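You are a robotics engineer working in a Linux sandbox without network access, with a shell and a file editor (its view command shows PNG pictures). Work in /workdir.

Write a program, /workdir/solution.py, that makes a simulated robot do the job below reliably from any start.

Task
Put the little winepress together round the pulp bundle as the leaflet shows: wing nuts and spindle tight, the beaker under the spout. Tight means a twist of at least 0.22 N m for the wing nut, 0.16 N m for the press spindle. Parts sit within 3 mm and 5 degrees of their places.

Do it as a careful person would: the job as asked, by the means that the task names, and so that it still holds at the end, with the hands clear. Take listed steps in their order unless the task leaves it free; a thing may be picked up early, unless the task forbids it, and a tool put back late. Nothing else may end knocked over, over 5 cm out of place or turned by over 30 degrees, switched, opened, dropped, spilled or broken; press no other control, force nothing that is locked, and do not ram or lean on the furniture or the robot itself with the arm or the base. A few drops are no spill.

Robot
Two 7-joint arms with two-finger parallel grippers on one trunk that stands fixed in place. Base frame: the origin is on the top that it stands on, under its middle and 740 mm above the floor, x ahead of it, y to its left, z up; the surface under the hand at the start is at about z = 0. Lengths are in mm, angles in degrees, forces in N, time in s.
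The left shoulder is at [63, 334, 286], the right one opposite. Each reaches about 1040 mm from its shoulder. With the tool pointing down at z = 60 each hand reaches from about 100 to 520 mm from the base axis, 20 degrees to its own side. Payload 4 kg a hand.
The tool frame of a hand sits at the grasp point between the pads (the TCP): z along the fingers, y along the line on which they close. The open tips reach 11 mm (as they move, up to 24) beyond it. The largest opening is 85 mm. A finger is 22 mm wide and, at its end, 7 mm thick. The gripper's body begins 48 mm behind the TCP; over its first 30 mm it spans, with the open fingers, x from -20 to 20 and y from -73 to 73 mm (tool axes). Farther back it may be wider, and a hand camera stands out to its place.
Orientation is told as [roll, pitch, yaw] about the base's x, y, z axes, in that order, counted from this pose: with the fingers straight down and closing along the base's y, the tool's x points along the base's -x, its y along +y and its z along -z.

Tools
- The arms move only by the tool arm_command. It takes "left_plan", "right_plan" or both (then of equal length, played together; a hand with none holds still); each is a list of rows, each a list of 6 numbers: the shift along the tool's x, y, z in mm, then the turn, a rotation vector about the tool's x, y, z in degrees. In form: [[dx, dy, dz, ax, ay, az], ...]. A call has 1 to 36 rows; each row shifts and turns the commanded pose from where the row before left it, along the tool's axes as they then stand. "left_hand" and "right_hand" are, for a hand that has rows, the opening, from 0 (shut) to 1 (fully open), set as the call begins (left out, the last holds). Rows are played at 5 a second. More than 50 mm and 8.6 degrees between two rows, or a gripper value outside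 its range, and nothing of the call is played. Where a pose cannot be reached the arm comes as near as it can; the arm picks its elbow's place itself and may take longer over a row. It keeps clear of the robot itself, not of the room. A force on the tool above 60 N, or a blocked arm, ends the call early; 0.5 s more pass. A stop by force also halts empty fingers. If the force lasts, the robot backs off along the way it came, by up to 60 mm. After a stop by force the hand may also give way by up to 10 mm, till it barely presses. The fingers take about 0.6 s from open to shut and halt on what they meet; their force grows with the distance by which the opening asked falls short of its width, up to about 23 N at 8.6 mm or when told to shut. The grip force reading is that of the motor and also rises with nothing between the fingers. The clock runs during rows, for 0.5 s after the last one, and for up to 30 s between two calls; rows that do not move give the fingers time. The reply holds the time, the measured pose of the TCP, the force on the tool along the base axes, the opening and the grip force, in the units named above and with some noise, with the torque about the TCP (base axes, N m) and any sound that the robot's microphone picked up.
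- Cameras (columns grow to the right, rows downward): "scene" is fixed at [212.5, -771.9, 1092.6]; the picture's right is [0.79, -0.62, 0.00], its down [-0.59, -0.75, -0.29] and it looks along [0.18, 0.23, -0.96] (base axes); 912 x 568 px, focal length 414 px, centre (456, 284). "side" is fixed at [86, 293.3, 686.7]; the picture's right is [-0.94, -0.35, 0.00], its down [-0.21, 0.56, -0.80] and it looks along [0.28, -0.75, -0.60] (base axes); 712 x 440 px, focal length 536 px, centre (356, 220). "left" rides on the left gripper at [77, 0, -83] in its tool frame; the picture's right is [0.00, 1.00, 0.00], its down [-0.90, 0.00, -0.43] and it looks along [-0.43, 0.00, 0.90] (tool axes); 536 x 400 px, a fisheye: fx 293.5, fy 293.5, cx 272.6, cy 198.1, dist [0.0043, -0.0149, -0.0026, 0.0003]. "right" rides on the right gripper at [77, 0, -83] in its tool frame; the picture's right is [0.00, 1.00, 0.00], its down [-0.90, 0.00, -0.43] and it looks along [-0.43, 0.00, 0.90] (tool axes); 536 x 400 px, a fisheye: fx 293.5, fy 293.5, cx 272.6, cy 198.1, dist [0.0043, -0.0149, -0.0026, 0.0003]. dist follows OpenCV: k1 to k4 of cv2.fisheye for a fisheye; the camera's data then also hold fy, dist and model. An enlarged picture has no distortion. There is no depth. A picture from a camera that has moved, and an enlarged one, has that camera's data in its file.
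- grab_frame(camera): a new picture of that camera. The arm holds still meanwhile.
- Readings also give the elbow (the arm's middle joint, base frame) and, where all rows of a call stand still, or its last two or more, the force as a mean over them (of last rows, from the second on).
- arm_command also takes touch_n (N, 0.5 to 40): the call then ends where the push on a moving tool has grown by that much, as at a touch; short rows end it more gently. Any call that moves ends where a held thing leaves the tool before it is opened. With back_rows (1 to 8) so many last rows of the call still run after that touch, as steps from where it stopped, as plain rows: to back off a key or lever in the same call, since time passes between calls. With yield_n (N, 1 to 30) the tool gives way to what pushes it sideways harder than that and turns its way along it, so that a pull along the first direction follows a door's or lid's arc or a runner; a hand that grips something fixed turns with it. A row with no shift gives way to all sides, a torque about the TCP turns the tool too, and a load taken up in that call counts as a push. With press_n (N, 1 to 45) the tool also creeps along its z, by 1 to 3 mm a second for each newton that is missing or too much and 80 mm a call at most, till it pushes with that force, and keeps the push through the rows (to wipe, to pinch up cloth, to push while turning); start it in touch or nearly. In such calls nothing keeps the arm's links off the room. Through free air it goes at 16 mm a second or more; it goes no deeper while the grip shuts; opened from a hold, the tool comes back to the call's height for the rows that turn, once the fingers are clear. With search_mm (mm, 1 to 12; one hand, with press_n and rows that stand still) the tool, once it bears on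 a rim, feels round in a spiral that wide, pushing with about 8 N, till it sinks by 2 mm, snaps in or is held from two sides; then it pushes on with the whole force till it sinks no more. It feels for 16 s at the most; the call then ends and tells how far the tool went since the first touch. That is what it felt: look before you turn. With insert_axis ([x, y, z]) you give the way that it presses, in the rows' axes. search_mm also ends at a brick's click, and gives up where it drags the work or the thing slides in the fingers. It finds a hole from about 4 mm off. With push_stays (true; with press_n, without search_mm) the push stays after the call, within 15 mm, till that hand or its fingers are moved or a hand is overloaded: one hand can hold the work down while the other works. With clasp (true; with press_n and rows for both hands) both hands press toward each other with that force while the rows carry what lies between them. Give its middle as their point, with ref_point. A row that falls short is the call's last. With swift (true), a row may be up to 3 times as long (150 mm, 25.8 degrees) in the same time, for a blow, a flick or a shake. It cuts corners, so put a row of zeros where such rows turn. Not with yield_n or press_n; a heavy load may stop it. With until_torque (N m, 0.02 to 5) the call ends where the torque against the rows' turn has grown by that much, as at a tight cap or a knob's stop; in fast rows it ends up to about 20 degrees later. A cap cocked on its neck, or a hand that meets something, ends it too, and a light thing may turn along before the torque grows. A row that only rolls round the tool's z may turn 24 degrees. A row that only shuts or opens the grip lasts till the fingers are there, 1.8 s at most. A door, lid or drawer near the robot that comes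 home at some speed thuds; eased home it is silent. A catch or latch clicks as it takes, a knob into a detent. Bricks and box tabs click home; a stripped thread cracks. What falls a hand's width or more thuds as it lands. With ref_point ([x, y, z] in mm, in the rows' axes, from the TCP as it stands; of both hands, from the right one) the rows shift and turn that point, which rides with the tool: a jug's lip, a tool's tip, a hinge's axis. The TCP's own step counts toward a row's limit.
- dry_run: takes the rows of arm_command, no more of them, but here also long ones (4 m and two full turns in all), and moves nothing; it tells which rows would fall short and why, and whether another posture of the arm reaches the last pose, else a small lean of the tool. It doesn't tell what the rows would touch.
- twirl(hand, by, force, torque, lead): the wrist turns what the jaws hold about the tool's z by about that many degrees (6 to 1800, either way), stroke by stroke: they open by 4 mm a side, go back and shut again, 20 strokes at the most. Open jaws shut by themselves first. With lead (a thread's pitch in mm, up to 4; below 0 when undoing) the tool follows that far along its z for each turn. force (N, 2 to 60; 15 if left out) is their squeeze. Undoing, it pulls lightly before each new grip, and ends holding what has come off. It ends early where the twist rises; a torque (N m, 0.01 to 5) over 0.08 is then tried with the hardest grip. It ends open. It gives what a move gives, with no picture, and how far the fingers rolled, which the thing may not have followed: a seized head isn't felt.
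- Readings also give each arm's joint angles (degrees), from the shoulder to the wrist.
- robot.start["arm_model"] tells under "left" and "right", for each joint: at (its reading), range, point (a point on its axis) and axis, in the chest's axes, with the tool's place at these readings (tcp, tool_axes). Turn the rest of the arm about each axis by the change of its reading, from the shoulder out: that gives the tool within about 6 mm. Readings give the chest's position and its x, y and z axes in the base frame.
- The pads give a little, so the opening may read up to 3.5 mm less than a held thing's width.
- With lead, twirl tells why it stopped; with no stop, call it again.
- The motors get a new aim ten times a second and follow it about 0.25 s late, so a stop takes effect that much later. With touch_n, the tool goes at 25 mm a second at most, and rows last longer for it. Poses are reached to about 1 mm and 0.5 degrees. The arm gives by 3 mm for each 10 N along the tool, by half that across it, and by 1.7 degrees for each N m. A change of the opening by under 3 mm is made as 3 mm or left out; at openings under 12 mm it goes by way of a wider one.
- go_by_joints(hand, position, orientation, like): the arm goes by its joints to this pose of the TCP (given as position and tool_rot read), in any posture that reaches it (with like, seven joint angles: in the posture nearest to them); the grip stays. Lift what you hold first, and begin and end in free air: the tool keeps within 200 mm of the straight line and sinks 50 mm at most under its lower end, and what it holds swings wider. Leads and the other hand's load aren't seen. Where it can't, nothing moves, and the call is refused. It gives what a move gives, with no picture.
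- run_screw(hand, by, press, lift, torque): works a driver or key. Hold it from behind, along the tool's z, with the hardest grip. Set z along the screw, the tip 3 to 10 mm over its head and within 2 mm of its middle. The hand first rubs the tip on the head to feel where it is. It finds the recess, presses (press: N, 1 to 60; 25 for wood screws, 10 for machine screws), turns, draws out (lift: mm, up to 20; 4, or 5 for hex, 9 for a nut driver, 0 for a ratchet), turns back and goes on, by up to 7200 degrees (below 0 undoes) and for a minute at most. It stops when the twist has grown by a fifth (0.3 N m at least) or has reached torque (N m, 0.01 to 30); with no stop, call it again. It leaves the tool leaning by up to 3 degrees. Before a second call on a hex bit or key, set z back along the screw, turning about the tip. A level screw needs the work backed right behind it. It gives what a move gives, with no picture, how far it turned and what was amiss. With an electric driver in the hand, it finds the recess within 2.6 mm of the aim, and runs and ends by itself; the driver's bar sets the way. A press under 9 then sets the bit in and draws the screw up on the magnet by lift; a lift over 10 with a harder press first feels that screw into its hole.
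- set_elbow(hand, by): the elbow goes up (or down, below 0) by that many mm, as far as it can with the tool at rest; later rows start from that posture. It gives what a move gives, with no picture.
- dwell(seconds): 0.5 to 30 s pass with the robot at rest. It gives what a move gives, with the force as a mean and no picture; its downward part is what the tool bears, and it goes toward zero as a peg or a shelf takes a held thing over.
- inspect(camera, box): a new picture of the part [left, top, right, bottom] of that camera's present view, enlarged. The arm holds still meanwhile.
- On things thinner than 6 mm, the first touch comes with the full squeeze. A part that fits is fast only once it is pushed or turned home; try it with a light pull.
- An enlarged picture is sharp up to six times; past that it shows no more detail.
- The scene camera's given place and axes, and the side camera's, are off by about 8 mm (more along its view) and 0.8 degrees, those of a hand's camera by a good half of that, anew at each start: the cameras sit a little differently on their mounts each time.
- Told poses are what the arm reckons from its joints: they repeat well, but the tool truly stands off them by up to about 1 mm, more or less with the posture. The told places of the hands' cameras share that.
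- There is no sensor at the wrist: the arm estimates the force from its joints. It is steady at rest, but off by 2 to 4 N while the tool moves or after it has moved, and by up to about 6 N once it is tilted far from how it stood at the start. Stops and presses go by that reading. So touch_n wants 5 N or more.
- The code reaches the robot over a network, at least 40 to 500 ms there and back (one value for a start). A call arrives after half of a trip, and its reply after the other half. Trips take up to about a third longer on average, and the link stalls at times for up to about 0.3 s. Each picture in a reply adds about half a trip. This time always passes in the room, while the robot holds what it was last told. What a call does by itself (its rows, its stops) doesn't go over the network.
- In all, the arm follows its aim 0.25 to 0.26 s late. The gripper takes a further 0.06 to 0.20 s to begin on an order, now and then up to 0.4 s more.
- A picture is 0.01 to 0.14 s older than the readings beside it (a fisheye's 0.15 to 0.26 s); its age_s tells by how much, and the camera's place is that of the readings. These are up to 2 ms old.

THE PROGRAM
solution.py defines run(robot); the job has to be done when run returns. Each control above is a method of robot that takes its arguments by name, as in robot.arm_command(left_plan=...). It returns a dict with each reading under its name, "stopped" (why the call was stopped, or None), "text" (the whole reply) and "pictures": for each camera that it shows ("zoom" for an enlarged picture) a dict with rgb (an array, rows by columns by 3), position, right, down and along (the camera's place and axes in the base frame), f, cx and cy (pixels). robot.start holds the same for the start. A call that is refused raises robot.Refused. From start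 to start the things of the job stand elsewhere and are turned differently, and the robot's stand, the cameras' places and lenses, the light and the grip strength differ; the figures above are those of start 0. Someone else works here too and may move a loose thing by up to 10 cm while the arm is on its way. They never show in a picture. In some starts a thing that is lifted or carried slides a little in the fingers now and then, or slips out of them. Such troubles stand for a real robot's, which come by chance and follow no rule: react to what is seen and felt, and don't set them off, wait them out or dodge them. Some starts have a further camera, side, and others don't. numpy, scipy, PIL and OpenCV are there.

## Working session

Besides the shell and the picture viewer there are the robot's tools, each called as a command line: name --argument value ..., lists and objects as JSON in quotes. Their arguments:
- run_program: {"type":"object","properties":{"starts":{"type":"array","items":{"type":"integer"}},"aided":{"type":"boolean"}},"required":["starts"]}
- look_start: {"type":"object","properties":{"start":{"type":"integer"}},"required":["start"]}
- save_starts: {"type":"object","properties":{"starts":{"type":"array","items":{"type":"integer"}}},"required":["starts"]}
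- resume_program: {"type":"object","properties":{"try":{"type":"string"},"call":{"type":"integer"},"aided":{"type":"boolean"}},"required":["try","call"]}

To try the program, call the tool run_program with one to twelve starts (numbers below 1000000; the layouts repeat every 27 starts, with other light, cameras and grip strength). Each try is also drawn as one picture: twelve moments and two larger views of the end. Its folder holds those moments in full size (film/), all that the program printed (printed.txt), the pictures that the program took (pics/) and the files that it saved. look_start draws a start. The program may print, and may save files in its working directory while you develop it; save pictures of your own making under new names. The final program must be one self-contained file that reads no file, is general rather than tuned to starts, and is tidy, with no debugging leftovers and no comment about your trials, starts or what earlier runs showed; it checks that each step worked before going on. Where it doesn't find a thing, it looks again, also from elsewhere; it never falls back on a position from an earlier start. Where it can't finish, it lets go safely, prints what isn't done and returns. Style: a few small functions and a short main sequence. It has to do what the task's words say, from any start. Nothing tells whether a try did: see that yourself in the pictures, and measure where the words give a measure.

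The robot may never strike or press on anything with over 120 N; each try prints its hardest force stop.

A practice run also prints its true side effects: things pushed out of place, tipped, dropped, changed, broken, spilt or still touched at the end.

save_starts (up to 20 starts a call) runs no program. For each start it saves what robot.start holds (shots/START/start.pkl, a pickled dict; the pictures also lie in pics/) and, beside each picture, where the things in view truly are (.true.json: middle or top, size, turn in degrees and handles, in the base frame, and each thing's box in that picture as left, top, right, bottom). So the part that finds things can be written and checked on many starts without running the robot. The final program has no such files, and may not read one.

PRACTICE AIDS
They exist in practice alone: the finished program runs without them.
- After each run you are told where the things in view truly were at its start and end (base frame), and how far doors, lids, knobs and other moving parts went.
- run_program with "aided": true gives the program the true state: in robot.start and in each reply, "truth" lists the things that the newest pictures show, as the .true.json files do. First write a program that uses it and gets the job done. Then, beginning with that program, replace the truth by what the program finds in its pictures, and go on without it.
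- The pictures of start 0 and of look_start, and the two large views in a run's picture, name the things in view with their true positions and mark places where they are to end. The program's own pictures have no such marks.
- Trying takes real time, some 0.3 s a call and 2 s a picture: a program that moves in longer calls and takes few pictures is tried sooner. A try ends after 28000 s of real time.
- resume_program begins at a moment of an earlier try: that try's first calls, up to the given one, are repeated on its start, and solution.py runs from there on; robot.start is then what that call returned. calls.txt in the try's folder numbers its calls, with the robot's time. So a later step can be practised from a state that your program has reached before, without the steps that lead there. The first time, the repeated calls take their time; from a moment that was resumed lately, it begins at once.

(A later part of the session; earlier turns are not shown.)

```bash
cd /workdir; cat src/40_motion.py src/55_grips.py
```

```text
# ---------------------------------------------------------------- the arm

SHOULDER = np.array([60, -330, 286])
UPPER_ARM, FOREARM, HAND = 421, 314, 310
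MAP_CORNER, MAP_CELL, MAP_SIZE = np.array([-200, -1200]), 2, (900, 600)


def joints(T):
    """The joint angles (7 x ...) at which the arm reaches tool poses T with its elbow up."""
    def turn(a, b, axis):
        return np.arctan2((np.cross(a, b) * axis).sum(-1), (a * b).sum(-1))

    way = T[..., :3, 2]
    wrist = T[..., :3, 3] - HAND * way - SHOULDER
    span = norm(wrist, axis=-1)
    swing = np.arctan2(wrist[..., 1], wrist[..., 0])
    elbow = np.arccos(np.clip((span ** 2 - UPPER_ARM ** 2 - FOREARM ** 2) / (2 * UPPER_ARM * FOREARM), -1, 1))
    lift = np.arccos(wrist[..., 2] / span) - np.arctan2(FOREARM * np.sin(elbow), UPPER_ARM + FOREARM * np.cos(elbow))
    out = np.sin(lift + elbow)
    forearm = np.stack([out * np.cos(swing), out * np.sin(swing), np.cos(lift + elbow)], -1)
    across = np.stack([-np.sin(swing), np.cos(swing), 0 * swing], -1)
    hinge = np.cross(forearm, way)
    bend = np.arctan2(norm(hinge, axis=-1), (forearm * way).sum(-1))
    return np.degrees([swing, lift, 0 * swing, elbow, turn(across, hinge, -forearm), bend,
                       turn(hinge, -T[..., :3, 1], -way)])


def strain(T):
    """How awkward tool poses are for the arm: infinite out of reach, 0 in easy reach."""
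    swing, _, _, elbow, twist, bend, spin = joints(T)
    slack = np.array([(143.5 - elbow) / 10, (elbow - 10) / 25, (113 - bend) / 15, (bend - 12) / 15,
                      (150 - abs(twist)) / 50, (165 - abs(spin)) / 50, (150 - abs(swing)) / 30])
    return np.where(slack.min(0) > 0, (np.clip(1 - slack, 0, 1) ** 2).sum(0), np.inf)


def line(A, B, mm=45, degrees=8):
    """Poses after A on the straight way to B."""
    d = gap(A, B)
    count = int(max(norm(d[:3]) / mm, norm(d[3:]) / degrees)) + 1
    return A @ step(np.outer(np.arange(1, count + 1) / count, d))


def through(corners, mm):
    return np.concatenate([line(A, B, mm) for A, B in zip(corners, corners[1:])])


def way_out(T, aside, first, rise):
    """The corners of a way from T: up by first, to the side by the shift aside, and on up to rise."""
    return [T, raised(T, first), aside @ raised(T, first), aside @ raised(T, rise)]


def to_polar(T):
    """A tool pose as radius and bearing from the shoulder, height, lean about x and y, and yaw."""
    offset, axis = T[:3, 3] - SHOULDER, np.cross([0, 0, -1], T[:3, 2])
    lean = axis / (norm(axis) + 1e-9) * (180 - tilt(T))
    yaw = bearing((inv(step([0, 0, 0, *lean])) @ T @ DOWN)[:3, 0])
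    return np.array([norm(offset[:2]), bearing(offset), T[2, 3], lean[0], lean[1], yaw])


def from_polar(p):
    r, swing, z, lean_x, lean_y, yaw = np.transpose(p)
    x, y, o = SHOULDER[0] + r * np.cos(np.radians(swing)), SHOULDER[1] + r * np.sin(np.radians(swing)), 0 * r
    return step(np.stack([x, y, z, lean_x, lean_y, o], -1)) @ step(np.stack([o, o, o, o, o, yaw], -1)) @ DOWN


def overhead(p, height, lean):
    """Polar pose p lifted to height, with that share of its lean, and drawn into easy reach."""
    p = np.array([p[0], p[1], max(p[2], height), p[3] * lean, p[4] * lean, p[5]])
    radii = p[0] + np.array(sorted(range(-250, 251, 10), key=abs))
    elbows = joints(from_polar([[r, *p[1:]] for r in radii]))[3]
    p[0] = radii[np.argmax((elbows > 22) & (elbows < 141) & (radii > 130))]
    return p


def routes(A, B):
    """Ways from A to B: up, round the shoulder and down again."""
    a, b = to_polar(A), to_polar(B)
    for height, lean, wrap in product((0, 160, 230, 290, 350, 400), (1, 0), (0, 360, -360)):
        end = b + [0, 0, 0, 0, 0, wrap]
        if abs(end[5] - a[5]) > 400:
            continue
        corners, path = [a, overhead(a, height, lean), overhead(end, height, lean), end], [A[None]]
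        for p, q in zip(corners, corners[1:]):
            fine = from_polar(np.linspace(p, q, 9))
            d = gap(fine[:-1], fine[1:])
            count = int(np.ceil(8 * max(norm(d[:, :3], axis=1).max() / 45, norm(d[:, 3:], axis=1).max() / 8.2) - 0.01))
            path += [from_polar(np.linspace(p, q, count + 1))] * (count > 0)
        yield np.concatenate(path)


class Room:
    """How high things stand on the table, as a map with a close margin and one with a wide one."""

    def __init__(self, things):
        heights = np.zeros(MAP_SIZE, np.float32)
        solids = [placed(X, solid) for shape, X in things for solid in shape.solids]
        for solid in sorted(solids, key=lambda s: s[:, 2].max()):
            cells = np.round((solid[:, :2] - MAP_CORNER) / MAP_CELL).astype(np.int32)
            cv2.fillConvexPoly(heights, cv2.convexHull(cells), float(solid[:, 2].max()))
        self.close, self.wide = (cv2.dilate(heights, cv2.getStructuringElement(cv2.MORPH_ELLIPSE, (n, n))) + above
                                 for n, above in ((3, 1), (17, 14)))

    def height(self, points, wide=False):
        cells = np.round((points[..., :2] - MAP_CORNER) / MAP_CELL).astype(int)
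        cells = np.clip(cells, 0, np.array(MAP_SIZE[::-1]) - 1)
        return (self.wide if wide else self.close)[cells[..., 1], cells[..., 0]]

    def hits(self, T, points, wide=False):
        """Whether the points, carried to each of the poses T, would touch anything."""
        at = placed(T, points)
        return (at[..., 2] < self.height(at, wide)).any(-1)

    def cost(self, path, points):
        """The length of a path, with more for close passes; infinite if it is barred."""
        if np.isinf(strain(path[2:])).any() or (abs(np.diff(joints(path[2:])[[4, 6]])) > 60).any():
            return np.inf
        fine = (path[:-1, None] @ step(gap(path[:-1], path[1:])[:, None] * [[0], [1 / 3], [2 / 3]])).reshape(-1, 4, 4)
        clear_of_ends = np.minimum(*(norm(gap(end, fine), axis=1) for end in path[[0, -1]]))
        if self.hits(fine[clear_of_ends > 12], points).any():
            return np.inf
        return len(path) + 3 * self.hits(fine[clear_of_ends > 40], points, wide=True).sum()


class Hand:
    """The right hand: where it is, where it was sent, and its moves."""

    def __init__(self, robot):
        self.robot = robot
        self.read(robot.start)
        self.aim = self.at

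    def read(self, reply):
        roll, pitch, yaw = reply['right_tool_rot']
        self.at = pose(*reply['right_position'], yaw, pitch, roll) @ DOWN
        self.width, self.twist = reply['right_grip_width'], reply['right_torque'][2]
        self.reply = reply  #dev
        return reply['stopped']

    def rows(self, path):
        """The rows that lead through the poses of path, rounded as the arm takes them, and where they end."""
        rows, T = [], self.aim
        for goal in path:
            row = gap(T, goal)
            rows.append(row[:3].round(1).tolist() + row[3:].round(2).tolist())
            T = T @ step(rows[-1])
        return rows, T

    def play(self, path, width=None, **options):
        """Run through the poses of path. Returns why the move was stopped, or None."""
        if width is not None:
            options['right_hand'] = width / 85
        for first in range(0, len(path), 36):
            start, part = self.aim, path[first:first + 36]
            rows, end = self.rows(part)
            stopped = self.read(self.robot.arm_command(right_plan=rows, **options))
            self.aim = end
            trace(self, len(part), options)  #dev
            if stopped and 'measured one' not in stopped:
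                fine = np.concatenate([line(A, B, 0.2, 0.2) for A, B in zip([start, *part], part)])
                self.aim = fine[norm(gap(self.at, fine), axis=1).argmin()]
            if 'measured one' in (stopped or '') or norm(gap(self.aim, self.at)) > 4:
                self.aim = self.at
            if stopped:
                return stopped
        return None

    def move(self, goal, mm=45, wait=0, **options):
        """Go straight to goal, by mm in each row, and stay for wait rows."""
        return self.play([*line(self.aim, goal, mm), *[goal] * wait], **options)

    def roll(self, angle, pace, sink=0, wait=0, **options):
        """After wait rows, turn clockwise about the tool's axis by pace in each row, and sink along it."""
        shares = [0] * wait + [*np.linspace(0, 1, int(abs(angle) / pace) + 2)[1:]]
        return self.play([self.aim @ pose(z=sink * share, yaw=angle * share) for share in shares], **options)

    def toward(self, goal):
        """The aim that brings the hand to a goal near by, given how it now stands off its aim."""
        return self.aim @ inv(self.at) @ goal

    def grip(self, width):
        self.play([self.aim], width)
        return self.width

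    def feel(self):
        """Bear down on a rim and feel round for the hole."""
        self.play([self.aim], press_n=8, search_mm=6, insert_axis=(-self.aim[2, :3]).tolist())
        log('FEEL', self.reply['text'].split('\n')[-1], '|', self.reply['stopped'])  #dev
        self.aim = self.at

    def can_follow(self, path):
        every = len(path) // 36 + 1
        reply = self.robot.dry_run(right_plan=self.rows(path[::-1][::every][::-1])[0])
        if 'fall short' in reply['text']: log('  dry run:', reply['text'][:300])  #dev
        return 'fall short' not in reply['text']

    def go_by_joints(self, goal):
        """Go to goal, in free air, and end with the elbow up."""
        turn = Rotation.from_matrix((goal @ DOWN)[:3, :3]).as_euler('xyz', degrees=True)
        try:
            stopped = self.read(self.robot.go_by_joints(
                hand='right', position=goal[:3, 3].tolist(), orientation=turn.tolist(), like=joints(goal).tolist()))
        except self.robot.Refused as error:
            raise Failed(error)
        self.aim = self.at if stopped else goal
        trace(self, 0, 'joints')  #dev


# ---------------------------------------------------------------- choosing grips

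CLEARANCE = 13  # by so much the fingers open wider than a part, to take it and to let it go
HOVER = 55  # the hand looks at a part from this far above its grip
FREE_SPOTS = [placed(pose(*SHOULDER[:2], yaw=swing), np.array([[r, 0, 0]]))[0]
              for r in (400, 330, 470) for swing in (-45, -70, -20, 20, 45, 70)]

Grip = namedtuple('Grip', 'cost T width job seat')  # a tool pose, and the seat of the job that it is good for


class Job:
    """The poses in which a part may end; it is lowered into them from rise above.

    They ride with the press unless they are on_table. The part may be let go from drop above them,
    or where it stops within depth of them, and has to sit no more than within to their side.
    """

    def __init__(self, seats, rise, depth, within=3, drop=0, on_table=False):
        self.seats, self.rise, self.depth, self.within = np.array(seats), rise, depth, within
        self.drop, self.on_table = drop, on_table

    def frame(self, bench):
        return np.eye(4) if self.on_table else bench.base.X


def grips(kind, pinches, X):
    """The tool poses from which a part at X can be pinched, each with the width to expect."""
    slender = np.ptp(kind.shape.skin, axis=0).argmax() == 2
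    for frame, width, depth, most in pinches:
        C = X @ frame
        for side, lean in product((1, -1) if abs(C[2, 1]) < 0.45 else (), range(-most, most + 1, 5)):
            level = pose(*C[:3, 3], bearing(side * C[:3, 1]) - 90)
            sin, cos = abs(np.sin(np.radians(lean))), np.cos(np.radians(lean))
            x = min(0.15 * abs(lean), 11 - depth * sin)  # towards the lower corner of the leaning pad
            z = finger_reach(width) - (depth - (11 - x) * sin) / cos
            T = level @ pose(pitch=lean) @ DOWN @ pose(x * np.sign(lean), 0, -z)
            sight = (C - T @ View.mount)[:3, 3]
            if not slender or abs(sight @ X[:3, 2]) < 0.95 * norm(sight):  # seen end on, its tilt would not show
                yield T, width


def effort(T, room, width, aside, rise):
    """How awkward it is to work at tool poses T and to get away from them; infinite where it can't be done."""
    cost = strain(T) + 0.5 * strain(aside @ raised(T, rise)) + ((180 - tilt(T)) / 45) ** 2
    cost[tilt(T) < 112] = np.inf
    points, fine = np.vstack([gripper(round(w)).skin for w in (width, width + CLEARANCE)]), np.isfinite(cost)
    tips, body, T = points[points[:, 2] > -12], points[points[:, 2] <= -12], T[fine]
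    barred = (room.hits(raised(T, 8), tips) | room.hits(raised(T, -3), body)
              | room.hits(aside @ raised(T, HOVER - 3), gripper(85).skin))
    cost[fine] += np.where(barred, np.inf, room.hits(T, body[body[:, 2] < -45], wide=True))
    return cost


def easiest_seat(bench, job, hold, width, room):
    """The cost of the easiest seat of a job for a part that is held like that, and that seat."""
    goals = raised(job.frame(bench) @ job.seats, job.drop)
    costs = effort(goals @ inv(hold), room, width, bench.aside(goals[0]), job.rise)
    costs += abs(joints(goals @ inv(hold))[6]) / 300
    return costs.min(), job.seats[costs.argmin()]


def best_grip(bench, part, X, job, room):
    """The easiest grip that takes a part from X to a seat of the job; grips tried before count as harder."""
    kind, best = part.kind, Grip(np.inf, None, None, job, None)
    options = list(grips(kind, kind.pinches + kind.weak * job.on_table, X))
    for width in dict.fromkeys(width for _, width in options):
        T = np.array([T for T, w in options if w == width])
        cost = effort(T, room, width, bench.aside(X), HOVER) + norm(gap(bench.hand.aim, T)[:, 3:], axis=1) / 300
        cost += sum(norm(gap(failed, T)[:, 3:], axis=1) < 12 for failed in part.tried)
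        for i in np.argsort(cost):
            if cost[i] < best.cost:
                more, seat = easiest_seat(bench, job, inv(T[i]) @ X, width, room)
                best = min(best, Grip(cost[i] + more, T[i], width, job, seat), key=lambda grip: grip.cost)
        if best.cost < np.inf:
            break
    return best


def stops(bench, part, room):
    """Where a part can be set down to be gripped anew: first upright, then as it rests by itself."""
    def homes(*names):
        return [X for name in names for other in bench.all(name) for X in other.homes]

    def on_table(rest):
        spots = [part.centre] + [X[:3, 3] for X in homes('hoop', 'follower', 'beam')] + FREE_SPOTS
        poses = [pose(*spot[:2], 0, yaw) @ rest for spot in spots for yaw in range(0, 360, 30)]
        free = [X for X in poses if not room.hits(raised(X, 16), skin, wide=True)]
        return Job(free[:48], 25, 8, drop=2, on_table=True)

    skin = part.kind.shape.skin
    if part.kind.name == 'stave':
        pockets = [X for home in homes('stave') for X in spun(home, 180) if tilt(X) < 10]
        upright = Job([X for X in pockets if not room.hits(raised(X, 35), skin)], 35, 10, on_table=True)
    elif part.kind.name == 'spindle':
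        upright = Job(spun(bench.all('block')[0].X @ IN_BLOCK[0], 30), 45, 14, on_table=True)
    else:
        upright = on_table(pose())
    return [stop for stop in (upright, on_table(next(part.kind.stances()))) if len(stop.seats)]


def plan(bench, part, job):
    """The grip for the job itself, or else for a stop on the way to it; None if there is neither."""
    room = Room(bench.things(part))
    grip = best_grip(bench, part, part.X, job, room)
    for stop in stops(bench, part, room) if grip.T is None else ():
        costs = np.min([[best_grip(bench, part, X, onward, room).cost + 5 * (onward is not job) for X in stop.seats]
                        for onward in {job, grip.job}], axis=0)
        if np.isfinite(costs).any():
            stop.seats = stop.seats[costs < costs.min() + 0.7]
            grip = best_grip(bench, part, part.X, stop, room)
        if grip.T is not None:
            break
    log('grip', part.kind.name, 'direct' if grip.job is job else 'stop', round(grip.cost, 2), None if grip.T is None else show(grip.T @ DOWN), grip.width)  #dev
    return None if grip.T is None else grip
```

```bash
cd /workdir; cat src/10_geometry.py src/20_shapes.py; cat src/dev.py
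```

```text
"""Put the little winepress together with the right arm, guided by its hand camera.

Parts are found by matching their edges to pictures. Poses are 4 x 4 matrices; lengths are
in mm and angles in degrees. A part's origin is the middle of its underside.
"""
from collections import namedtuple
from contextlib import suppress
from functools import lru_cache, partial
from itertools import product

import cv2
import numpy as np
from scipy.optimize import least_squares
from scipy.spatial import ConvexHull
from scipy.spatial.transform import Rotation

norm = np.linalg.norm
inv = np.linalg.inv


class Failed(Exception):
    """A step did not work; the message says what went wrong."""


# ---------------------------------------------------------------- geometry

def pose(x=0, y=0, z=0, yaw=0, pitch=0, roll=0):
    T = np.eye(4)
    T[:3, :3] = Rotation.from_euler('xyz', [roll, pitch, yaw], degrees=True).as_matrix()
    T[:3, 3] = x, y, z
    return T


def step(rows):
    """The poses that rows of a shift and a rotation vector stand for."""
    rows = np.asarray(rows, float)
    T = np.zeros(rows.shape[:-1] + (4, 4))
    turns = Rotation.from_rotvec(np.radians(rows[..., 3:]).reshape(-1, 3)).as_matrix()
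    T[..., :3, :3] = turns.reshape(rows.shape[:-1] + (3, 3))
    T[..., :3, 3], T[..., 3, 3] = rows[..., :3], 1
    return T


def gap(A, B):
    """The shift and the rotation vector that lead from A to B, in the axes of A."""
    D = inv(A) @ B
    turn = Rotation.from_matrix(D[..., :3, :3]).as_rotvec()
    return np.concatenate([D[..., :3, 3], np.degrees(turn)], -1)


def placed(T, points):
    return points @ np.swapaxes(T[..., :3, :3], -1, -2) + T[..., None, :3, 3]


def raised(T, by):
    return pose(z=by) @ T


def spun(X, by):
    return np.array([X @ pose(yaw=yaw) for yaw in range(0, 360, by)])


def bearing(v):
    return np.degrees(np.arctan2(v[..., 1], v[..., 0]))


def tilt(T):
    return np.degrees(np.arccos(np.clip(T[..., 2, 2], -1, 1)))


DOWN = pose(pitch=180)


# ---------------------------------------------------------------- shapes

def circle(r, z, x=0, y=0, start=0, end=360, corners=48):
    a = np.radians(np.linspace(start, end, corners + 1))
    return np.column_stack([x + r * np.cos(a), y + r * np.sin(a), np.full_like(a, z)])


def rod(r, z0, z1, x=0, y=0):
    return np.vstack([circle(r, z, x, y, corners=int(np.clip(r, 16, 32)))[1:] for z in (z0, z1)])


def box(xs, ys, zs):
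    return np.array(list(product(xs, ys, zs)), float)


def wall(r0, r1, z0, z1):
    """A ring, as convex pieces."""
    return [np.vstack([circle(r, z, 0, 0, a, a + 30, 2) for r in (r0, r1) for z in (z0, z1)])
            for a in range(0, 360, 30)]


def dots(line, spacing, least=1):
    """Points spread along a line, each followed by the line's direction there."""
    line = np.asarray(line, float)
    pieces = np.diff(line, axis=0)
    lengths = norm(pieces, axis=1)
    ends = np.cumsum(lengths)
    count = max(least, round(ends[-1] / spacing))
    along = (np.arange(count) + 0.5) / count * ends[-1]
    i = np.searchsorted(ends, along)
    ways = pieces[i] / lengths[i, None]
    return np.hstack([line[i + 1] - ways * (ends[i] - along)[:, None], ways])


def creases(solid, *density):
    """Dots on the edges of a convex solid, each followed by the two planes that meet there."""
    hull = ConvexHull(solid)
    planes = hull.equations
    return np.array([[*dot, *planes[i], *planes[j]]
                     for i, near in enumerate(hull.neighbors) for k, j in enumerate(near)
                     if j > i and planes[i, :3] @ planes[j, :3] < 0.9999
                     for dot in dots(solid[np.delete(hull.simplices[i], k)], *density)])


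class Shape:
    """Convex solids whose outlines show, further lines that show, and solids that only add bulk."""

    def __init__(self, outlined, lines=(), bulk=(), spacing=3, least=1):
        self.solids = [*outlined, *bulk]
        self.creases = np.vstack([np.zeros((0, 14))] + [creases(solid, spacing, least) for solid in outlined])
        self.marks = np.vstack([np.zeros((0, 6))] + [dots(line, spacing) for line in lines])
        skin = np.vstack(self.solids + [creases(solid, 12)[:, :3] for solid in self.solids])
        self.skin = skin[np.unique(np.round(skin / 5), axis=0, return_index=True)[1]]
        faces = [np.unique(ConvexHull(solid).equations.round(3), axis=0) for solid in self.solids]
        self.faces = np.array([np.resize(f, (max(map(len, faces)), 4)) for f in faces])

    def outline(self, eye):
        """The points at which an eye may see an edge, and the edges' directions."""
        facing = self.creases[:, 6:].reshape(-1, 2, 4) @ [*eye, 1] > 0
        edges = np.vstack([self.marks, self.creases[facing[:, 0] != facing[:, 1], :6]])
        return edges[:, :3], edges[:, 3:]

    def hides(self, points, eye, grown):
        """Which points are behind this shape as seen from eye, if it is grown by so much."""
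        normals, offsets = self.faces[..., :3], self.faces[..., 3] - grown
        a, b = np.tensordot(points, normals, (1, 2)) + offsets, normals @ eye + offsets
        t = a / (a - b + 1e-9)
        enter, leave = np.where(a > 0, t, 0).max(2), np.where(b > 0, t, 1).min(2)
        return ((enter < leave) & ~((a > 0) & (b > 0)).any(2)).any(1)


class Group:
    """Shapes that move as one, each with its pose in their common frame."""

    def __init__(self, members):
        self.members = members

    def outline(self, eye):
        pieces = [(X, *shape.outline(placed(inv(X), eye[None])[0])) for shape, X in self.members]
        return (np.vstack([placed(X, points) for X, points, _ in pieces]),
                np.vstack([ways @ X[:3, :3].T for X, _, ways in pieces]))

    def hides(self, points, eye, grown):
        return np.any([shape.hides(placed(inv(X), points), placed(inv(X), eye[None])[0], grown)
                       for shape, X in self.members], axis=0)


def finger_reach(width):
    """How far the fingertips stand out beyond the TCP."""
    return 24.3 - 57 * (1 - np.cos(np.arcsin(width / 114 - 0.099)))


@lru_cache(None)
def gripper(width):
    tip, y = finger_reach(width), width / 2
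    solids = [box((-20, 20), (-45, 45), (-106, -50)), box((-56, 0), (-19, 19), (-127, -83)),
              box((0, 78), (-45, 45), (-180, -140)), rod(44, -310, -104),
              np.vstack([box((89, 101), (-15, 15), (-90, -122)), box((30, 80), (-15, 15), (-104, -122))])]
    for s in (-1, 1):
        solids += [np.vstack([box((-11, 11), (s * y, s * (y + 7)), (tip,)),
                              box((-11, 11), (s * y, s * (y + 14)), (tip - 14, tip - 38))]),
                   np.vstack([box((-17, 17), (s * y, s * (y + 26)), (tip - 40,)),
                              box((-19, 19), (s * 5, s * (64 + width / 9)), (-60, -90))])]
    return Shape([], bulk=solids)


def finger_faces(width):
    """The sides of the fingers that face the hand camera."""
    corners = box((11,), width / 2 + np.array([1.1, 6.1]), finger_reach(width) - np.array([3.8, 37.5]))[[0, 1, 3, 2, 0]]
    return Shape([], [corners, corners * (1, -1, 1)], [box((-20, 20), (-45, 45), (-106, -50))], 1)


def press_shape():
    posts = [rod(*sizes, x) for x in (-125, 125) for sizes in ((8, 46, 172), (4, 172, 202))]
    bulk = [rod(91.8, 50, 70), rod(72, 70, 76), box((-34, 34), (-147, -70), (0, 4)),
            box((-30, 30), (-88, -70), (4, 50)), box((-11, 11), (-108, -88), (53, 66)),
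            box((-139, 139), (-17, 17), (18, 46))] + [box((x, x + 24), (-95, 95), (0, 34)) for x in (-137, 113)]
    lines = [circle(r, 70, start=-80, end=260) for r in (87.7, 91.8)]
    lines += [circle(r, 4, 0, -116, 150, 390) for r in (24.5, 27.8)]
    lines += [[(-34, -105, 4), (-34, -147, 4), (34, -147, 4), (34, -105, 4)]]
    for slot, (y, z, half) in product(SLOTS, ((-4.7, 18.3, 16), (4.6, 18.3, 16), (11.1, 20.6, 23))):
        lines.append(placed(slot, box((-half, half), (y,), (z,))))
    return Shape(posts, lines, bulk, 6)


def stave_shape():
    solid = np.vstack([box((-17, 17), (-3, 3), (2.5, 91.5)), box((-15.5, 15.5), (-4.5, 4.5), (2.5, 91.5)),
                       box((-14.5, 14.5), (-2.5, 2.5), (0, 94))])
    return Shape([solid], spacing=2.5, least=5)  # only the ends show a swing in its plane


def beam_shape():
    holes = [circle(r, 18, x) for r, x in ((6, 0), (14.5, 0), (4.5, -125), (4.5, 125))]
    corners = box((-141, 141), (-16.8, 16.8), (0, 18))
    return Shape([corners], [corners[[1, 3, 7, 5, 1]]] + holes * 5)  # only the holes show a shift along it


def nut_shape():
    corners = (9, 3), (18.8, 5.5), (22.8, 14.5), (20.8, 22.5), (14.2, 22.7), (9, 13)
    wings = [np.array([(s * x, y, z) for x, z in corners for y in (-2.3, 2.3)]) for s in (-1, 1)]
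    return Shape([rod(9.55, 0, 13), *wings], [circle(4.3, 0), circle(4.3, 13), circle(9.55, 13)], spacing=1.5)


def spindle_shape():
    bar = np.vstack([box((-x, x), (-y, y), (60.5 - z, 60.5 + z))
                     for x, y, z in ((27.6, 3.8, 5.2), (24.8, 6.6, 5.2), (24.8, 3.8, 8), (26.8, 5.8, 7.2))])
    pilot = np.vstack([rod(2.7, 0, 1), rod(5.2, 3.7, 21)])
    return Shape([bar, pilot, rod(6.7, 21, 49.5), rod(10.9, 49.5, 67.5)], spacing=1.5)


def leaflet_shape():
    sheet = np.array([(149, 210, 257), (0, 210, 0), (0, -210, 0), (149, -210, 257)])
    return Shape([], [sheet], [np.vstack([sheet, box((240,), (-210, 210), (0,))])], 10)


SLOTS = [pose(yaw=40 * k - 160) @ pose(0, 59.5, 58) for k in range(9)]
STUDS = [pose(x, 0, 197.5) for x in (-125, 125)]
UNDER_SPOUT = pose(0, -116, 4)
PRESS, STAVE, BEAM, NUT, SPINDLE = press_shape(), stave_shape(), beam_shape(), nut_shape(), spindle_shape()
BUNDLE = Shape([np.vstack([rod(49.5, 9.5, 25), rod(47.5, 4, 31.5), rod(40, 0, 1)])], [circle(10.2, 55)] * 3,
               [rod(10.2, 32, 55)])
HOOP = Shape([], [circle(56.2, 19), circle(70.5, 19), circle(70.5, 0)],
             wall(56.2, 70.5, 16, 19) + wall(68, 70.5, 0, 16), 4)
FOLLOWER = Shape([rod(52, 0, 13), rod(20, 13, 42)], [circle(52, 13), circle(13, 45)])
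BEAKER = Shape([np.vstack([rod(22.2, 0, 1), rod(24.8, 37, 38)])], [circle(24.8, 38), circle(22, 38)], spacing=2)
BLOCK = Shape([box((-27.7, 27.7), (-27.7, 27.7), (0, 30))], [circle(7.8, 30)])
RACK = Shape([box((-79, 79), (-65, 65), (0, 20))], spacing=5)
LEAFLET = leaflet_shape()
TRUNK = Shape([], bulk=[rod(50, 0, 150), rod(25, 0, 900), rod(55, 0, 330, 60, -330), rod(55, 0, 330, 60, 330)])
import pickle, time, os  #dev
np.set_printoptions(precision=1, suppress=True, linewidth=220)  #dev
_LOG = [None]; _KEEP = []  #dev
def log(*a):  #dev
    if _LOG[0] is None: _LOG[0] = open('log.txt', 'w')  #dev
    print(*a, file=_LOG[0], flush=True)  #dev
def show(X): return np.round([*X[:3, 3], *Rotation.from_matrix(X[:3, :3]).as_euler('xyz', degrees=True)], 1)  #dev
def trace(h, n, o):  #dev
    l = h.reply; extra = [x for x in l['text'].split('\n') if not x.startswith(('time', 'left_', 'right_', 'chest', 'right joints', 'left joints'))]  #dev
    log('   t', l['time'], n, o or '', show(h.at @ DOWN), 'err', gap(h.aim, h.at), 'F', l['right_force'], 'Tz', l['right_torque'][2], 'w', l['right_grip_width'], 'J', [round(j) for j in l['right_joint angles']], ' | '.join(extra)[:160])  #dev
def keep(view, shape, X, others):  #dev
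    im = view.lens['rgb'][:, :, ::-1].copy()  #dev
    for u in view.pixels(X, view.edges(shape, X, others)[0]): cv2.circle(im, tuple(int(round(c * 16)) for c in u), 10, (0, 255, 0), -1, cv2.LINE_AA, 4)  #dev
    _KEEP.append(1); cv2.imwrite(f'fit{len(_KEEP):03d}.jpg', im); log('     -> fit%03d' % len(_KEEP))  #dev
def state(b, tag):  #dev
    pickle.dump(([(p.kind.name, p.X, p.done, p.homes, p.seat) for p in b.parts], View.error, View.mount, []), open(f'state_{tag}.pkl', 'wb')); log('STATE', tag, 't', b.hand.reply['time'])  #dev
```

```bash
cd /workdir; cat src/30_vision.py; cat an.py; cat lg.sh; cat mk.py; cat ed.py
```

```text
# ---------------------------------------------------------------- pictures

def camera_pose(picture):
    T = np.eye(4)
    T[:3] = np.column_stack([picture[key] for key in ('right', 'down', 'along', 'position')])
    return T


def to_pixels(lens, points):
    """Where points given in the camera's axes show in its picture."""
    xy, depth = points[..., :2], points[..., 2:]
    if lens.get('model') == 'fisheye':
        r = np.hypot(xy[..., :1], xy[..., 1:]) + 1e-9
        angle = np.minimum(np.arctan2(r, depth), 1.3)
        xy = xy / r * angle * np.polyval([*lens['dist'][::-1], 1], angle ** 2)
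    else:
        xy = xy / np.maximum(depth, 1)
    return xy * (lens['f'], lens.get('fy', lens['f'])) + (lens['cx'], lens['cy'])


def sample(image, pixels):
    flat = pixels.reshape(-1, pixels.shape[-2], 2).astype(np.float32)
    values = cv2.remap(image, flat, None, cv2.INTER_LINEAR, borderMode=cv2.BORDER_REPLICATE)
    return values.reshape(pixels.shape[:-1] + image.shape[2:])


def blurred(image, sigma):
    return cv2.GaussianBlur(image, (0, 0), sigma)


def edge_field(image):
    """For each pixel the doubled direction across its edge: a vector of length 1 on a clear one."""
    gx, gy = (cv2.Sobel(blurred(image, 0.7), -1, *d) for d in ((1, 0), (0, 1)))
    energy = (gx ** 2 + gy ** 2).sum(2)
    scale = cv2.dilate(energy, np.ones((3, 3))) + 0.02 + 4 * np.median(energy)
    return np.dstack([(gx ** 2 - gy ** 2).sum(2), (2 * gx * gy).sum(2)]) / scale[..., None]


def doubled(normals):
    x, y = normals.T
    return np.column_stack([x * x - y * y, 2 * x * y])


class View:
    """A picture of the hand camera."""

    mount = np.eye(4)  # the camera on the tool, as told
    error = np.eye(4)  # how it truly stands off that

    def __init__(self, picture, width, load=()):
        self.lens, self.told = picture, camera_pose(picture)
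        self.tool = self.told @ inv(View.mount)
        self.riders = [(gripper(round(width)), self.tool, 1)] + [(shape, self.tool @ X, 3) for shape, X in load]
        self.image = np.log(picture['rgb'].astype(np.float32) + 25)
        self.field = edge_field(self.image)

    @property
    def camera(self):
        return self.told @ View.error

    def pixels(self, X, points):
        return to_pixels(self.lens, placed(inv(self.camera) @ X, points))

    def shows(self, points, things=()):
        """Which points are in the picture, and hidden neither by the gripper nor by things."""
        uv, eye = self.pixels(np.eye(4), points), self.camera[:3, 3]
        free = ((uv > 4) & (uv < np.array(self.image.shape[1::-1]) - 5)).all(1)
        for shape, X, grown in self.riders + [(*thing, -0.4) for thing in things]:
            free[free] = ~shape.hides(placed(inv(X), points[free]), placed(inv(X), eye[None])[0], grown)
        return free

    def edges(self, shape, X, others):
        """The edge points of a shape at X that show, and the normals of the edges in the picture."""
        points, ways = shape.outline((inv(X) @ self.camera)[:3, 3])
        shown = self.shows(placed(X, points), [(shape, X), *others])
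        points, ways = points[shown], ways[shown]
        along = self.pixels(X, points + 0.1 * ways) - self.pixels(X, points)
        return points, along[:, ::-1] * (1, -1) / (norm(along, axis=1, keepdims=True) + 1e-9)

    def offsets(self, uv, normals, reach):
        """How far along their normals the nearest edges lie from uv, and how much each is worth."""
        t = np.arange(-reach - 1.5, reach + 1.6, 0.5)
        at = uv[:, None] + t[:, None] * normals[:, None]
        profile = sum(sample(self.image, at + s * normals[:, None, ::-1] * (1, -1)) for s in (-1.5, 0, 1.5)) / 3
        slope = norm(profile[:, 4:] - profile[:, :-4], axis=2)
        left, mid, right, t = slope[:, :-2], slope[:, 1:-1], slope[:, 2:], t[3:-3]
        peaks = np.where((mid >= left) & (mid > right), mid, 0)
        best = np.arange(len(uv)), (np.sqrt(peaks) * np.exp(-(t / reach) ** 2)).argmax(1)
        offset = t[best[1]] + 0.25 * ((left - right) / np.minimum(left - 2 * mid + right, -1e-6))[best].clip(-1, 1)
        return offset, peaks[best] ** 2 / (peaks[best] ** 2 + 0.004) / (1 + (3 * offset / reach) ** 2)


def agreement(views, edges, poses, blur=0.7):
    """How well edge points, carried to each of the poses, lie on like edges of the pictures."""
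    total = sum((sample(blurred(view.field, blur), view.pixels(poses, points)) * doubled(normals)).sum((-1, -2))
                for view, (points, normals) in zip(views, edges) if len(points))
    return total / max(30, sum(len(points) for points, _ in edges)) + np.zeros(poses.shape[:-2])


def match(shape, X, views, others):
    return float(agreement(views, [view.edges(shape, X, others) for view in views], X))


def clearest(views, points, others):
    """The three views that show the points best."""
    return sorted(views, key=lambda view: norm(view.camera[:3, 3] - points.mean(0)) / 500
                  - view.shows(points, others).mean())[:3]


def refine(shape, views, others, place, d, spread):
    """Gauss-Newton steps that draw the edges of a shape at place(d) onto those in the pictures."""
    for reach in (4, 3, 2, 2):
        matrix, vector = np.diag(spread ** -2.0), -d / spread ** 2
        poses = place(d + np.vstack([np.zeros(6), 0.05 * np.eye(6)]))
        for view in views:
            points, normals = view.edges(shape, poses[0], others)
            if len(points):
                uv = view.pixels(poses, points)
                offset, weight = view.offsets(uv[0], normals, reach)
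                slopes = ((uv[1:] - uv[0]) * normals).sum(2) / 0.05
                matrix += slopes * weight @ slopes.T
                vector += slopes * weight @ offset
        d = d + np.linalg.solve(matrix, vector)
    return d


def fit(shape, X, views, spread, others=(), pivot=None):
    """The pose near X where a shape matches the pictures best, and how well it does (0 to 1).

    spread tells how far off X may be, along and about the axes of pivot (or its own).
    """
    pivot, spread = X if pivot is None else pivot, np.maximum(spread, 0.01)
    random = np.random.default_rng(0)

    def place(d):
        return pivot @ step(d) @ inv(pivot) @ X

    best = np.zeros((1, 6))
    for share in (1, 0.45, 0.2, 0.1):
        edges = [view.edges(shape, place(best[0]), others) for view in views]
        every = sum(len(points) for points, _ in edges) // 200 + 1
        edges = [(points[::every], normals[::every]) for points, normals in edges]
        view, points = max(zip(views, (points for points, _ in edges)), key=lambda pair: len(pair[1]))
        if len(points) < 4:
            return X, 0
        noise = random.normal(size=(1200, 6)) * spread * share
        scatter = view.pixels(place(best[0] + noise[:50]), points).std(0).mean()
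        tries = np.vstack([best, np.resize(best, noise.shape) + noise])
        scores = agreement(views, edges, place(tries), np.clip(scatter / 5, 0.8, 5))
        best = tries[np.argsort(-scores * (1 - 0.008 * ((tries / spread) ** 2).sum(1)))[:30]]
    X = place(refine(shape, views, others, place, best[0], spread))
    return X, match(shape, X, views, others)


def narrowest(fits, good):
    """Of ever wider fits the first that is good; a wider one counts only if it matches clearly better."""
    best = next(fits)
    while best[1] < good and (wider := next(fits, None)):
        best = wider if wider[1] > 1.2 * best[1] else best
    return best


def calibrate(views, press, close_up, fingers):
    """Find how the camera truly sits, from views of the press and one of the fingers; returns the press's pose."""
    def sighting(shape, X, view, spread):
        X, quality = fit(shape, X, [view], spread)
        log('calibration fit', round(quality, 2), gap(view.tool, X) if shape is fingers else ''); keep(view, shape, X, ())  #dev
        points = view.edges(shape, X, ())[0]
        return [(view, points, view.pixels(X, points))] * (quality > 0.4)

    def misfit(d):
        View.error = step(d[:6])
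        errors = [view.pixels(view.tool if view is close_up else press @ step(d[6:]), points) - uv
                  for view, points, uv in seen]
        return np.concatenate([error.ravel() / 8 for error in errors] + [d / (5, 5, 5, .6, .6, .6, 10, 10, .3, .1, .1, 5)])

    press = pose(*press[:2, 3], 0, bearing(press[:3, 0]))
    seen = sum((sighting(PRESS, press, view, (6, 6, 5, 0.7, 0.7, 2)) for view in views), [])
    if len(seen) < 3:
        raise Failed('the pictures do not show the base clearly')
    d = least_squares(misfit, np.zeros(12), loss='soft_l1').x
    log('calibrated', d.round(2).tolist(), round(abs(misfit(d)[:-12]).mean() * 8, 2))  #dev
    close_up.riders = []
    seen += sighting(fingers, close_up.tool, close_up, (0.7, 1, 0.7, 0, 0, 0))
    d = least_squares(misfit, d, loss='soft_l1').x
    log('calibrated', d.round(2).tolist(), round(abs(misfit(d)[:-12]).mean() * 8, 2))  #dev
    View.error = step(d[:6])
    return press @ step(d[6:])
# an.py runprefix [starts]: anomalies only
import sys,re,glob
def nums(s): return [float(x) for x in re.findall(r'-?\d+\.?\d*',s)]
for d in sorted(glob.glob(f'runs/{sys.argv[1]}_start*')):
    if sys.argv[2:] and d.split('start')[1] not in sys.argv[2:]: continue
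    out=[];cur=[];odd=False;t=0;T0=0
    for l in open(d+'/log.txt'):
        l=re.sub(r'\s+',' ',l).replace('[ ','[').strip(); w=l.split(' ')
        if w[0]=='t':
            t=float(w[1])
            m=re.search(r'(sound|heard|thud|crack|click|blocked|above 60|60 N|left the tool|leaves)[^|]*',l)
            if m: cur.append('{%s}'%m[0][:50]); odd=True
        elif w[0]=='locate': cur.append('L'+w[2])
        elif w[0]=='grip' and w[2]=='stop' and (not cur or cur[-1][0]!='L'): cur.append('stop')
        elif w[0]=='hold':
            v=nums(l.split('moved')[1]); cur.append('H'+w[2])
            if max(map(abs,v))>3.5: cur.append(str(v).replace(',','')); odd=True
        elif w[0]=='press':
            v=nums(l.split('moved')[1])
            if max(map(abs,v))>2.2 or float(w[1])<.26: cur.append('P%s%s'%(w[1],[v[0],v[1],v[5]])); odd=True
        elif w[0]=='put': cur.append('put'+w[-1])
        elif w[0]=='FEEL': cur.append('FEEL('+l.split('): ')[1][:22]+')' if '): ' in l else 'FEEL()'); odd=True
        elif w[0]=='offset': cur.append('off'+''.join(l.split(w[1])[1]))
        elif w[0] in('TROUBLE','GAVE'): cur.append('<%s@%d>'%(' '.join(w[1:])[:60],t)); odd=True
        elif w[0]=='SEARCH': cur.append('SEARCH'); odd=True
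        elif w[0]=='found' and out: cur.append('found'+str([round(x) for x in nums(l)]).replace(',',''))
        elif w[0]=='stroke': 
            if cur and cur[-1].startswith('str'): cur.pop()
            cur.append('str'+w[1])
        elif w[0]=='prove':
            if cur and cur[-1].startswith('pr'): cur.pop()
            cur.append('pr'+w[1])
        elif w[0]=='STATE':
            if w[1]=='survey': out.append('')
            elif odd or w[1][:4] in ('hoop','bund'): out.append(f'{w[1]}@{t:.0f}: '+' '.join(cur)[:600])
            cur=[];odd=False
    if cur: out.append('END: '+' '.join(cur)[:700])
    print(d[5:],'\n  '.join(out))
#!/bin/bash
# lg.sh run [from] : compact log
f=runs/$1/log.txt
sed -n "/${2:-STATE survey}/,\$p" $f | grep -v '^   t \|travel\|candidate\|-> fit' | sed 's/ \+/ /g; s/\[ /[/g' | awk '/^grip/{printf "\n%s %s %s|", $2,$3,$4; next} /^locate/{printf " L%s",$3; next} /^holds/{printf " (%s %s)",$2,$3; next} /^hold /{printf " H%s",$3; for(i=5;i<=NF;i++) printf " %s",$i; next} /^press/{printf " P%s",$2; next} /^put/{printf " put %s",$NF; next} /^FEEL/{printf " FEEL{%s}", substr($0,6,230); next} /^offset/{printf " off"; for(i=3;i<=NF;i++) printf " %s",$i; next} {printf " <%s>", substr($0,1,110)}'; echo
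# mk.py run tag -> prints python that restores state
import pickle,sys,numpy as np
def inline(run,tag):
    parts,err,mount,cleared=pickle.load(open(f'runs/{run}/state_{tag}.pkl','rb'))
    L=lambda X:'np.array(%r)'%np.round(X,5).tolist()
    s='def restore(robot):\n    _LOG[0]=None; _KEEP.clear()\n    robot.start.setdefault("pictures",{})\n    if "right" not in robot.start["pictures"] or "right_position" not in robot.start:\n        r=robot.dwell(seconds=0.5); r["pictures"]=robot.grab_frame(camera="right")["pictures"]; robot.start=r\n    b=Bench(robot); View.error=%s; View.mount=%s\n'%(L(err),L(mount))
    for n,X,d,o,se in parts: s+='    p=Part(KINDS[%r],%s); b.parts.append(p); p.done=%r; p.homes=[%s]; p.seat=%s\n'%(n,L(X),d,','.join(map(L,[] if o is None else o if isinstance(o,list) else [o])),None if se is None else L(se))
    s+='    return b\n'
    return s
if __name__=='__main__': open('st.py','w').write(inline(*sys.argv[1:3]))
def sub(f,a,b,n=1):
    f=[g for g in __import__('glob').glob('/workdir/src/*.py') if g.split('/')[-1].startswith(f)][0]
    s=open(f).read(); assert s.count(a)>=1,(f,a); assert n==0 or s.count(a)==n,(f,a,s.count(a)); open(f,'w').write(s.replace(a,b))
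def between(f,a,b,new):
    """replace from a up to (not including) b"""
    f=[g for g in __import__('glob').glob('/workdir/src/*.py') if g.split('/')[-1].startswith(f)][0]
    s=open(f).read(); i=s.index(a); j=s.index(b,i+1) if b else len(s); open(f,'w').write(s[:i]+new+s[j:])
```

```bash
cd /workdir; grep -n "GAVE\|left the tool\|SEARCH" runs/030_start55/log.txt | cut -c1-260; grep -n "Refused\|refused" runs/030_start55/calls.txt runs/030_start55/printed.txt | head; tail -30 runs/030_start55/calls.txt | cut -c1-200
```

```text
638:SEARCH hoop
666:SEARCH hoop
694:SEARCH hoop
722:SEARCH hoop
750:SEARCH hoop
778:SEARCH hoop
806:SEARCH hoop
935:   t 1202.3 3  [ 400.5 -520.9  248.1    0.     3.8   88.7] err [-9.3  8.5 10.4  0.1  8.5  4.4] F [-0.6, -0.3, -0.8] Tz -0.22 w 0.0 J [6, 16, 42, 104, -8, 63, -53] stopped in row 1 (right hand): the held thing left the tool; the commanded pose is now the me
936:GAVE UP row 1 steps farther than a row can; nothing moved
937:SEARCH beam
561 1219.5 s grab_frame
562 1220.3 s dry_run
563 1222.7 s arm_command
564 1223.1 s grab_frame
565 1223.9 s dry_run
566 1226.1 s arm_command
567 1226.6 s grab_frame
568 1235.2 s dry_run
569 1241.3 s arm_command
570 1241.7 s grab_frame
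571 1242.5 s dry_run
572 1244.9 s arm_command
573 1245.4 s grab_frame
574 1246.2 s dry_run
575 1248.5 s arm_command
576 1248.9 s grab_frame
577 1249.8 s dry_run
578 1252.1 s arm_command
579 1252.6 s grab_frame
580 1253.5 s dry_run
581 1255.9 s arm_command
582 1256.3 s grab_frame
583 1257.1 s dry_run
584 1259.5 s arm_command
585 1259.9 s grab_frame
586 1260.7 s dry_run
587 1263.1 s arm_command
588 1263.5 s grab_frame
589 1271.2 s dry_run
590 1276.8 s arm_command
```

```bash
cd /workdir; cat build.py
```

```text
import glob,sys,re
# build.py [final] | build.py testfile
parts=[open(f).read() for f in sorted(glob.glob('src/[0-9]*.py'))]
src=''.join(parts)
if sys.argv[1:]==['final']:
    src=''.join(l for l in src.splitlines(True) if '#dev' not in l)
else:
    src+='\n\n'+open('src/dev.py').read()+''.join('\n\n'+open(f).read() for f in sys.argv[1:])
open('solution.py','w').write(src); compile(src,'solution.py','exec'); print(len(src.splitlines()),'lines')
```

```bash
cd /workdir; sed -n 922,938p runs/030_start55/log.txt | cut -c1-420
```

```text
press 0.33 moved [ 0.1  0.5 -0.   0.  -0.  -0.3]
     -> fit146
   t 1187.9 2  [ 398.7 -520.3  244.9    0.1    5.2   88. ] err [ 0.5 -0.1  0.4 -0.2  0.   0.1] F [-1.0, 0.6, -5.6] Tz -0.14 w 34.1 J [8, 15, 43, 105, -7, 61, -55] 
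   t 1189.9 7 {'touch_n': 8} [ 399.4 -519.8  227.6    0.1    5.2   88. ] err [  2.9  -0.9 -32.1  -0.2   0.    0.1] F [0.2, -0.2, -3.1] Tz -0.15 w 34.1 J [8, 17, 42, 107, -8, 58, -55] stopped in row 4 (right hand): the force on the tool changed by as much as was asked; the commanded pose now lies on the row's line, as far along as the tool go
put short by [  2.6  -0.8 -28.4   0.1   0.1   0.2] 28.5
   t 1197.5 1 {'press_n': 8, 'search_mm': 6, 'insert_axis': [-0.08988807648183575, 0.0012250564929815228, 0.9959511197558754]} [ 398.5 -513.8  213.6   -0.     8.4   87.7] err [-7.2  0.3 13.4 -0.1  3.2  0.4] F [-0.6, 0.7, 0.0] Tz -0.19 w 34.1 J [11, 17, 43, 110, -5, 54, -60] the right tool went since the first touch: [-0.7, 6.1, -13.8] | stopped in row 1 (right hand): it sank and bears again, or is held from two sides
FEEL stopped in row 1 (right hand): it sank and bears again, or is held from two sides; the commanded pose is now the measured one | stopped in row 1 (right hand): it sank and bears again, or is held from two sides; the commanded pose is now the measured one
put short by [ -4.6   0.2 -15.    0.2   3.3   0.5] 14.5
   t 1199.0 3  [ 397.2 -519.2  232.4    0.2    5.4   88.2] err [-1.7  1.5 12.8 -0.3  0.2 -0.1] F [-1.6, -0.9, -33.3] Tz -0.73 w 34.1 J [8, 16, 42, 106, -7, 59, -56] 
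hold beam 0.61 moved [-2.7 -0.2 13.9 -0.2  9.7  0.4]
     -> fit147
press 0.32 moved [ 4.1 11.1 -0.   0.   0.   4.5]
     -> fit148
   t 1202.3 3  [ 400.5 -520.9  248.1    0.     3.8   88.7] err [-9.3  8.5 10.4  0.1  8.5  4.4] F [-0.6, -0.3, -0.8] Tz -0.22 w 0.0 J [6, 16, 42, 104, -8, 63, -53] stopped in row 1 (right hand): the held thing left the tool; the commanded pose is now the measured one
GAVE UP row 1 steps farther than a row can; nothing moved
SEARCH beam
  travel [ 158.4 -697.1  400.    -0.    15.    15. ] cost 16 16 top 400.0
```

```bash
cd /workdir; python3 an.py 030 57 53 | cut -c1-520; grep -h "^offset" runs/030_start5*/log.txt | sed 's/\[/ /; s/\]/ /' | awk '{n=$2; d=sqrt($3*$3+$4*$4); c[n]++; s[n]+=d; if(d>m[n])m[n]=d} END{for(k in c) print k,c[k],s[k]/c[k],m[k]}'
```

```text
030_start53 
  bundle0@191: L0.28 L0.31 H0.23 H0.23 [-2.2 0.7 -3.1 1.2 4.9 -0.7] put0.6 L0.25 off [0.1 -2.1 1. ] 1.1 <the bundle sits badly@123> L0.28 L0.28 H0.22 H0.26 put3.8 L0.28 off [-5.2 -3.7 0. ] 2.5 <the bundle sits badly@156> L0.26 L0.28 H0.25 H0.24 put-0.7 L0.25 off [-1.5 -1.4 -0.3] 1.0
  hoop0@588: L0.54 L0.53 H0.53 [0.4 -0.7 0.2 3.7 -0.2 -0.2] H0.51 put-7.0 L0.55 off [1.1 0.3 0. ] 0.1
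  nut1@829: stop L0.45 L0.45 H0.46 H0.52 put0.1 L0.54 L0.54 H0.5 H0.48 put3.9 FEEL(it sank and bears agai) put-0.8 L0.43 off [0.1 0.1 0.1] 0.5
030_start57 
  bundle0@138: L0.3 L0.33 H0.31 H0.29 put0.6 L0.28 off [-0.5 -1.5 0.3] 0.7 <the bundle sits badly@110> L0.29 L0.29 H0.28 H0.3 put1.4 L0.29 off [-0.7 -1.1 1.4] 1.2
  stave6@410: L0.56 L0.56 <the fingers missed the stave@366> L0.59 L0.57 H0.53 H0.49 put-0.3 L0.55 off [0.3 0.9 -0.1] 0.3
  stave7@448: L0.49 L0.49 H0.55 H0.52 put13.8 FEEL(it sank and bears agai) put0.0 L0.53 off [0.3 0.1 -0. ] 0.3
  hoop0@516: L0.55 L0.56 H0.55 H0.54 put-5.6 L0.57 off [0.1 -0.1 0.5] 0.1
  nut1@766: stop L0.46 L0.48 H0.47 H0.44 put-2.6 stop L0.48 L0.48 {left the tool; the commanded pose is now the measu} SEARCH found[74 -651 -1 1 0 -4] <the nut has slipped out@724> L0.55 L0.56 H0.49 H0.47 put-0.1 L0.46 off [-0.2 0.1 -0.7] 1.8
  beaker0@1420: L0.49 L0.49 H0.47 H0.45 put-0.7 L0.51 off [-0.2 -2.7 1. ] 0.8 <the beaker sits badly@1387> L0.48 L0.48 H0.44 H0.45 put-0.6 L0.48 off [-0.5 -1.3 0.7] 0.6
spindle 13 2.28004 4.05216
nut 24 0.532805 1.16619
beam 6 1.03015 1.71172
beaker 7 1.45863 2.7074
bundle 15 1.58672 6.38201
follower 7 1.11909 1.50333
hoop 8 1.16459 2.1587
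stave 64 0.943404 2.30868
```

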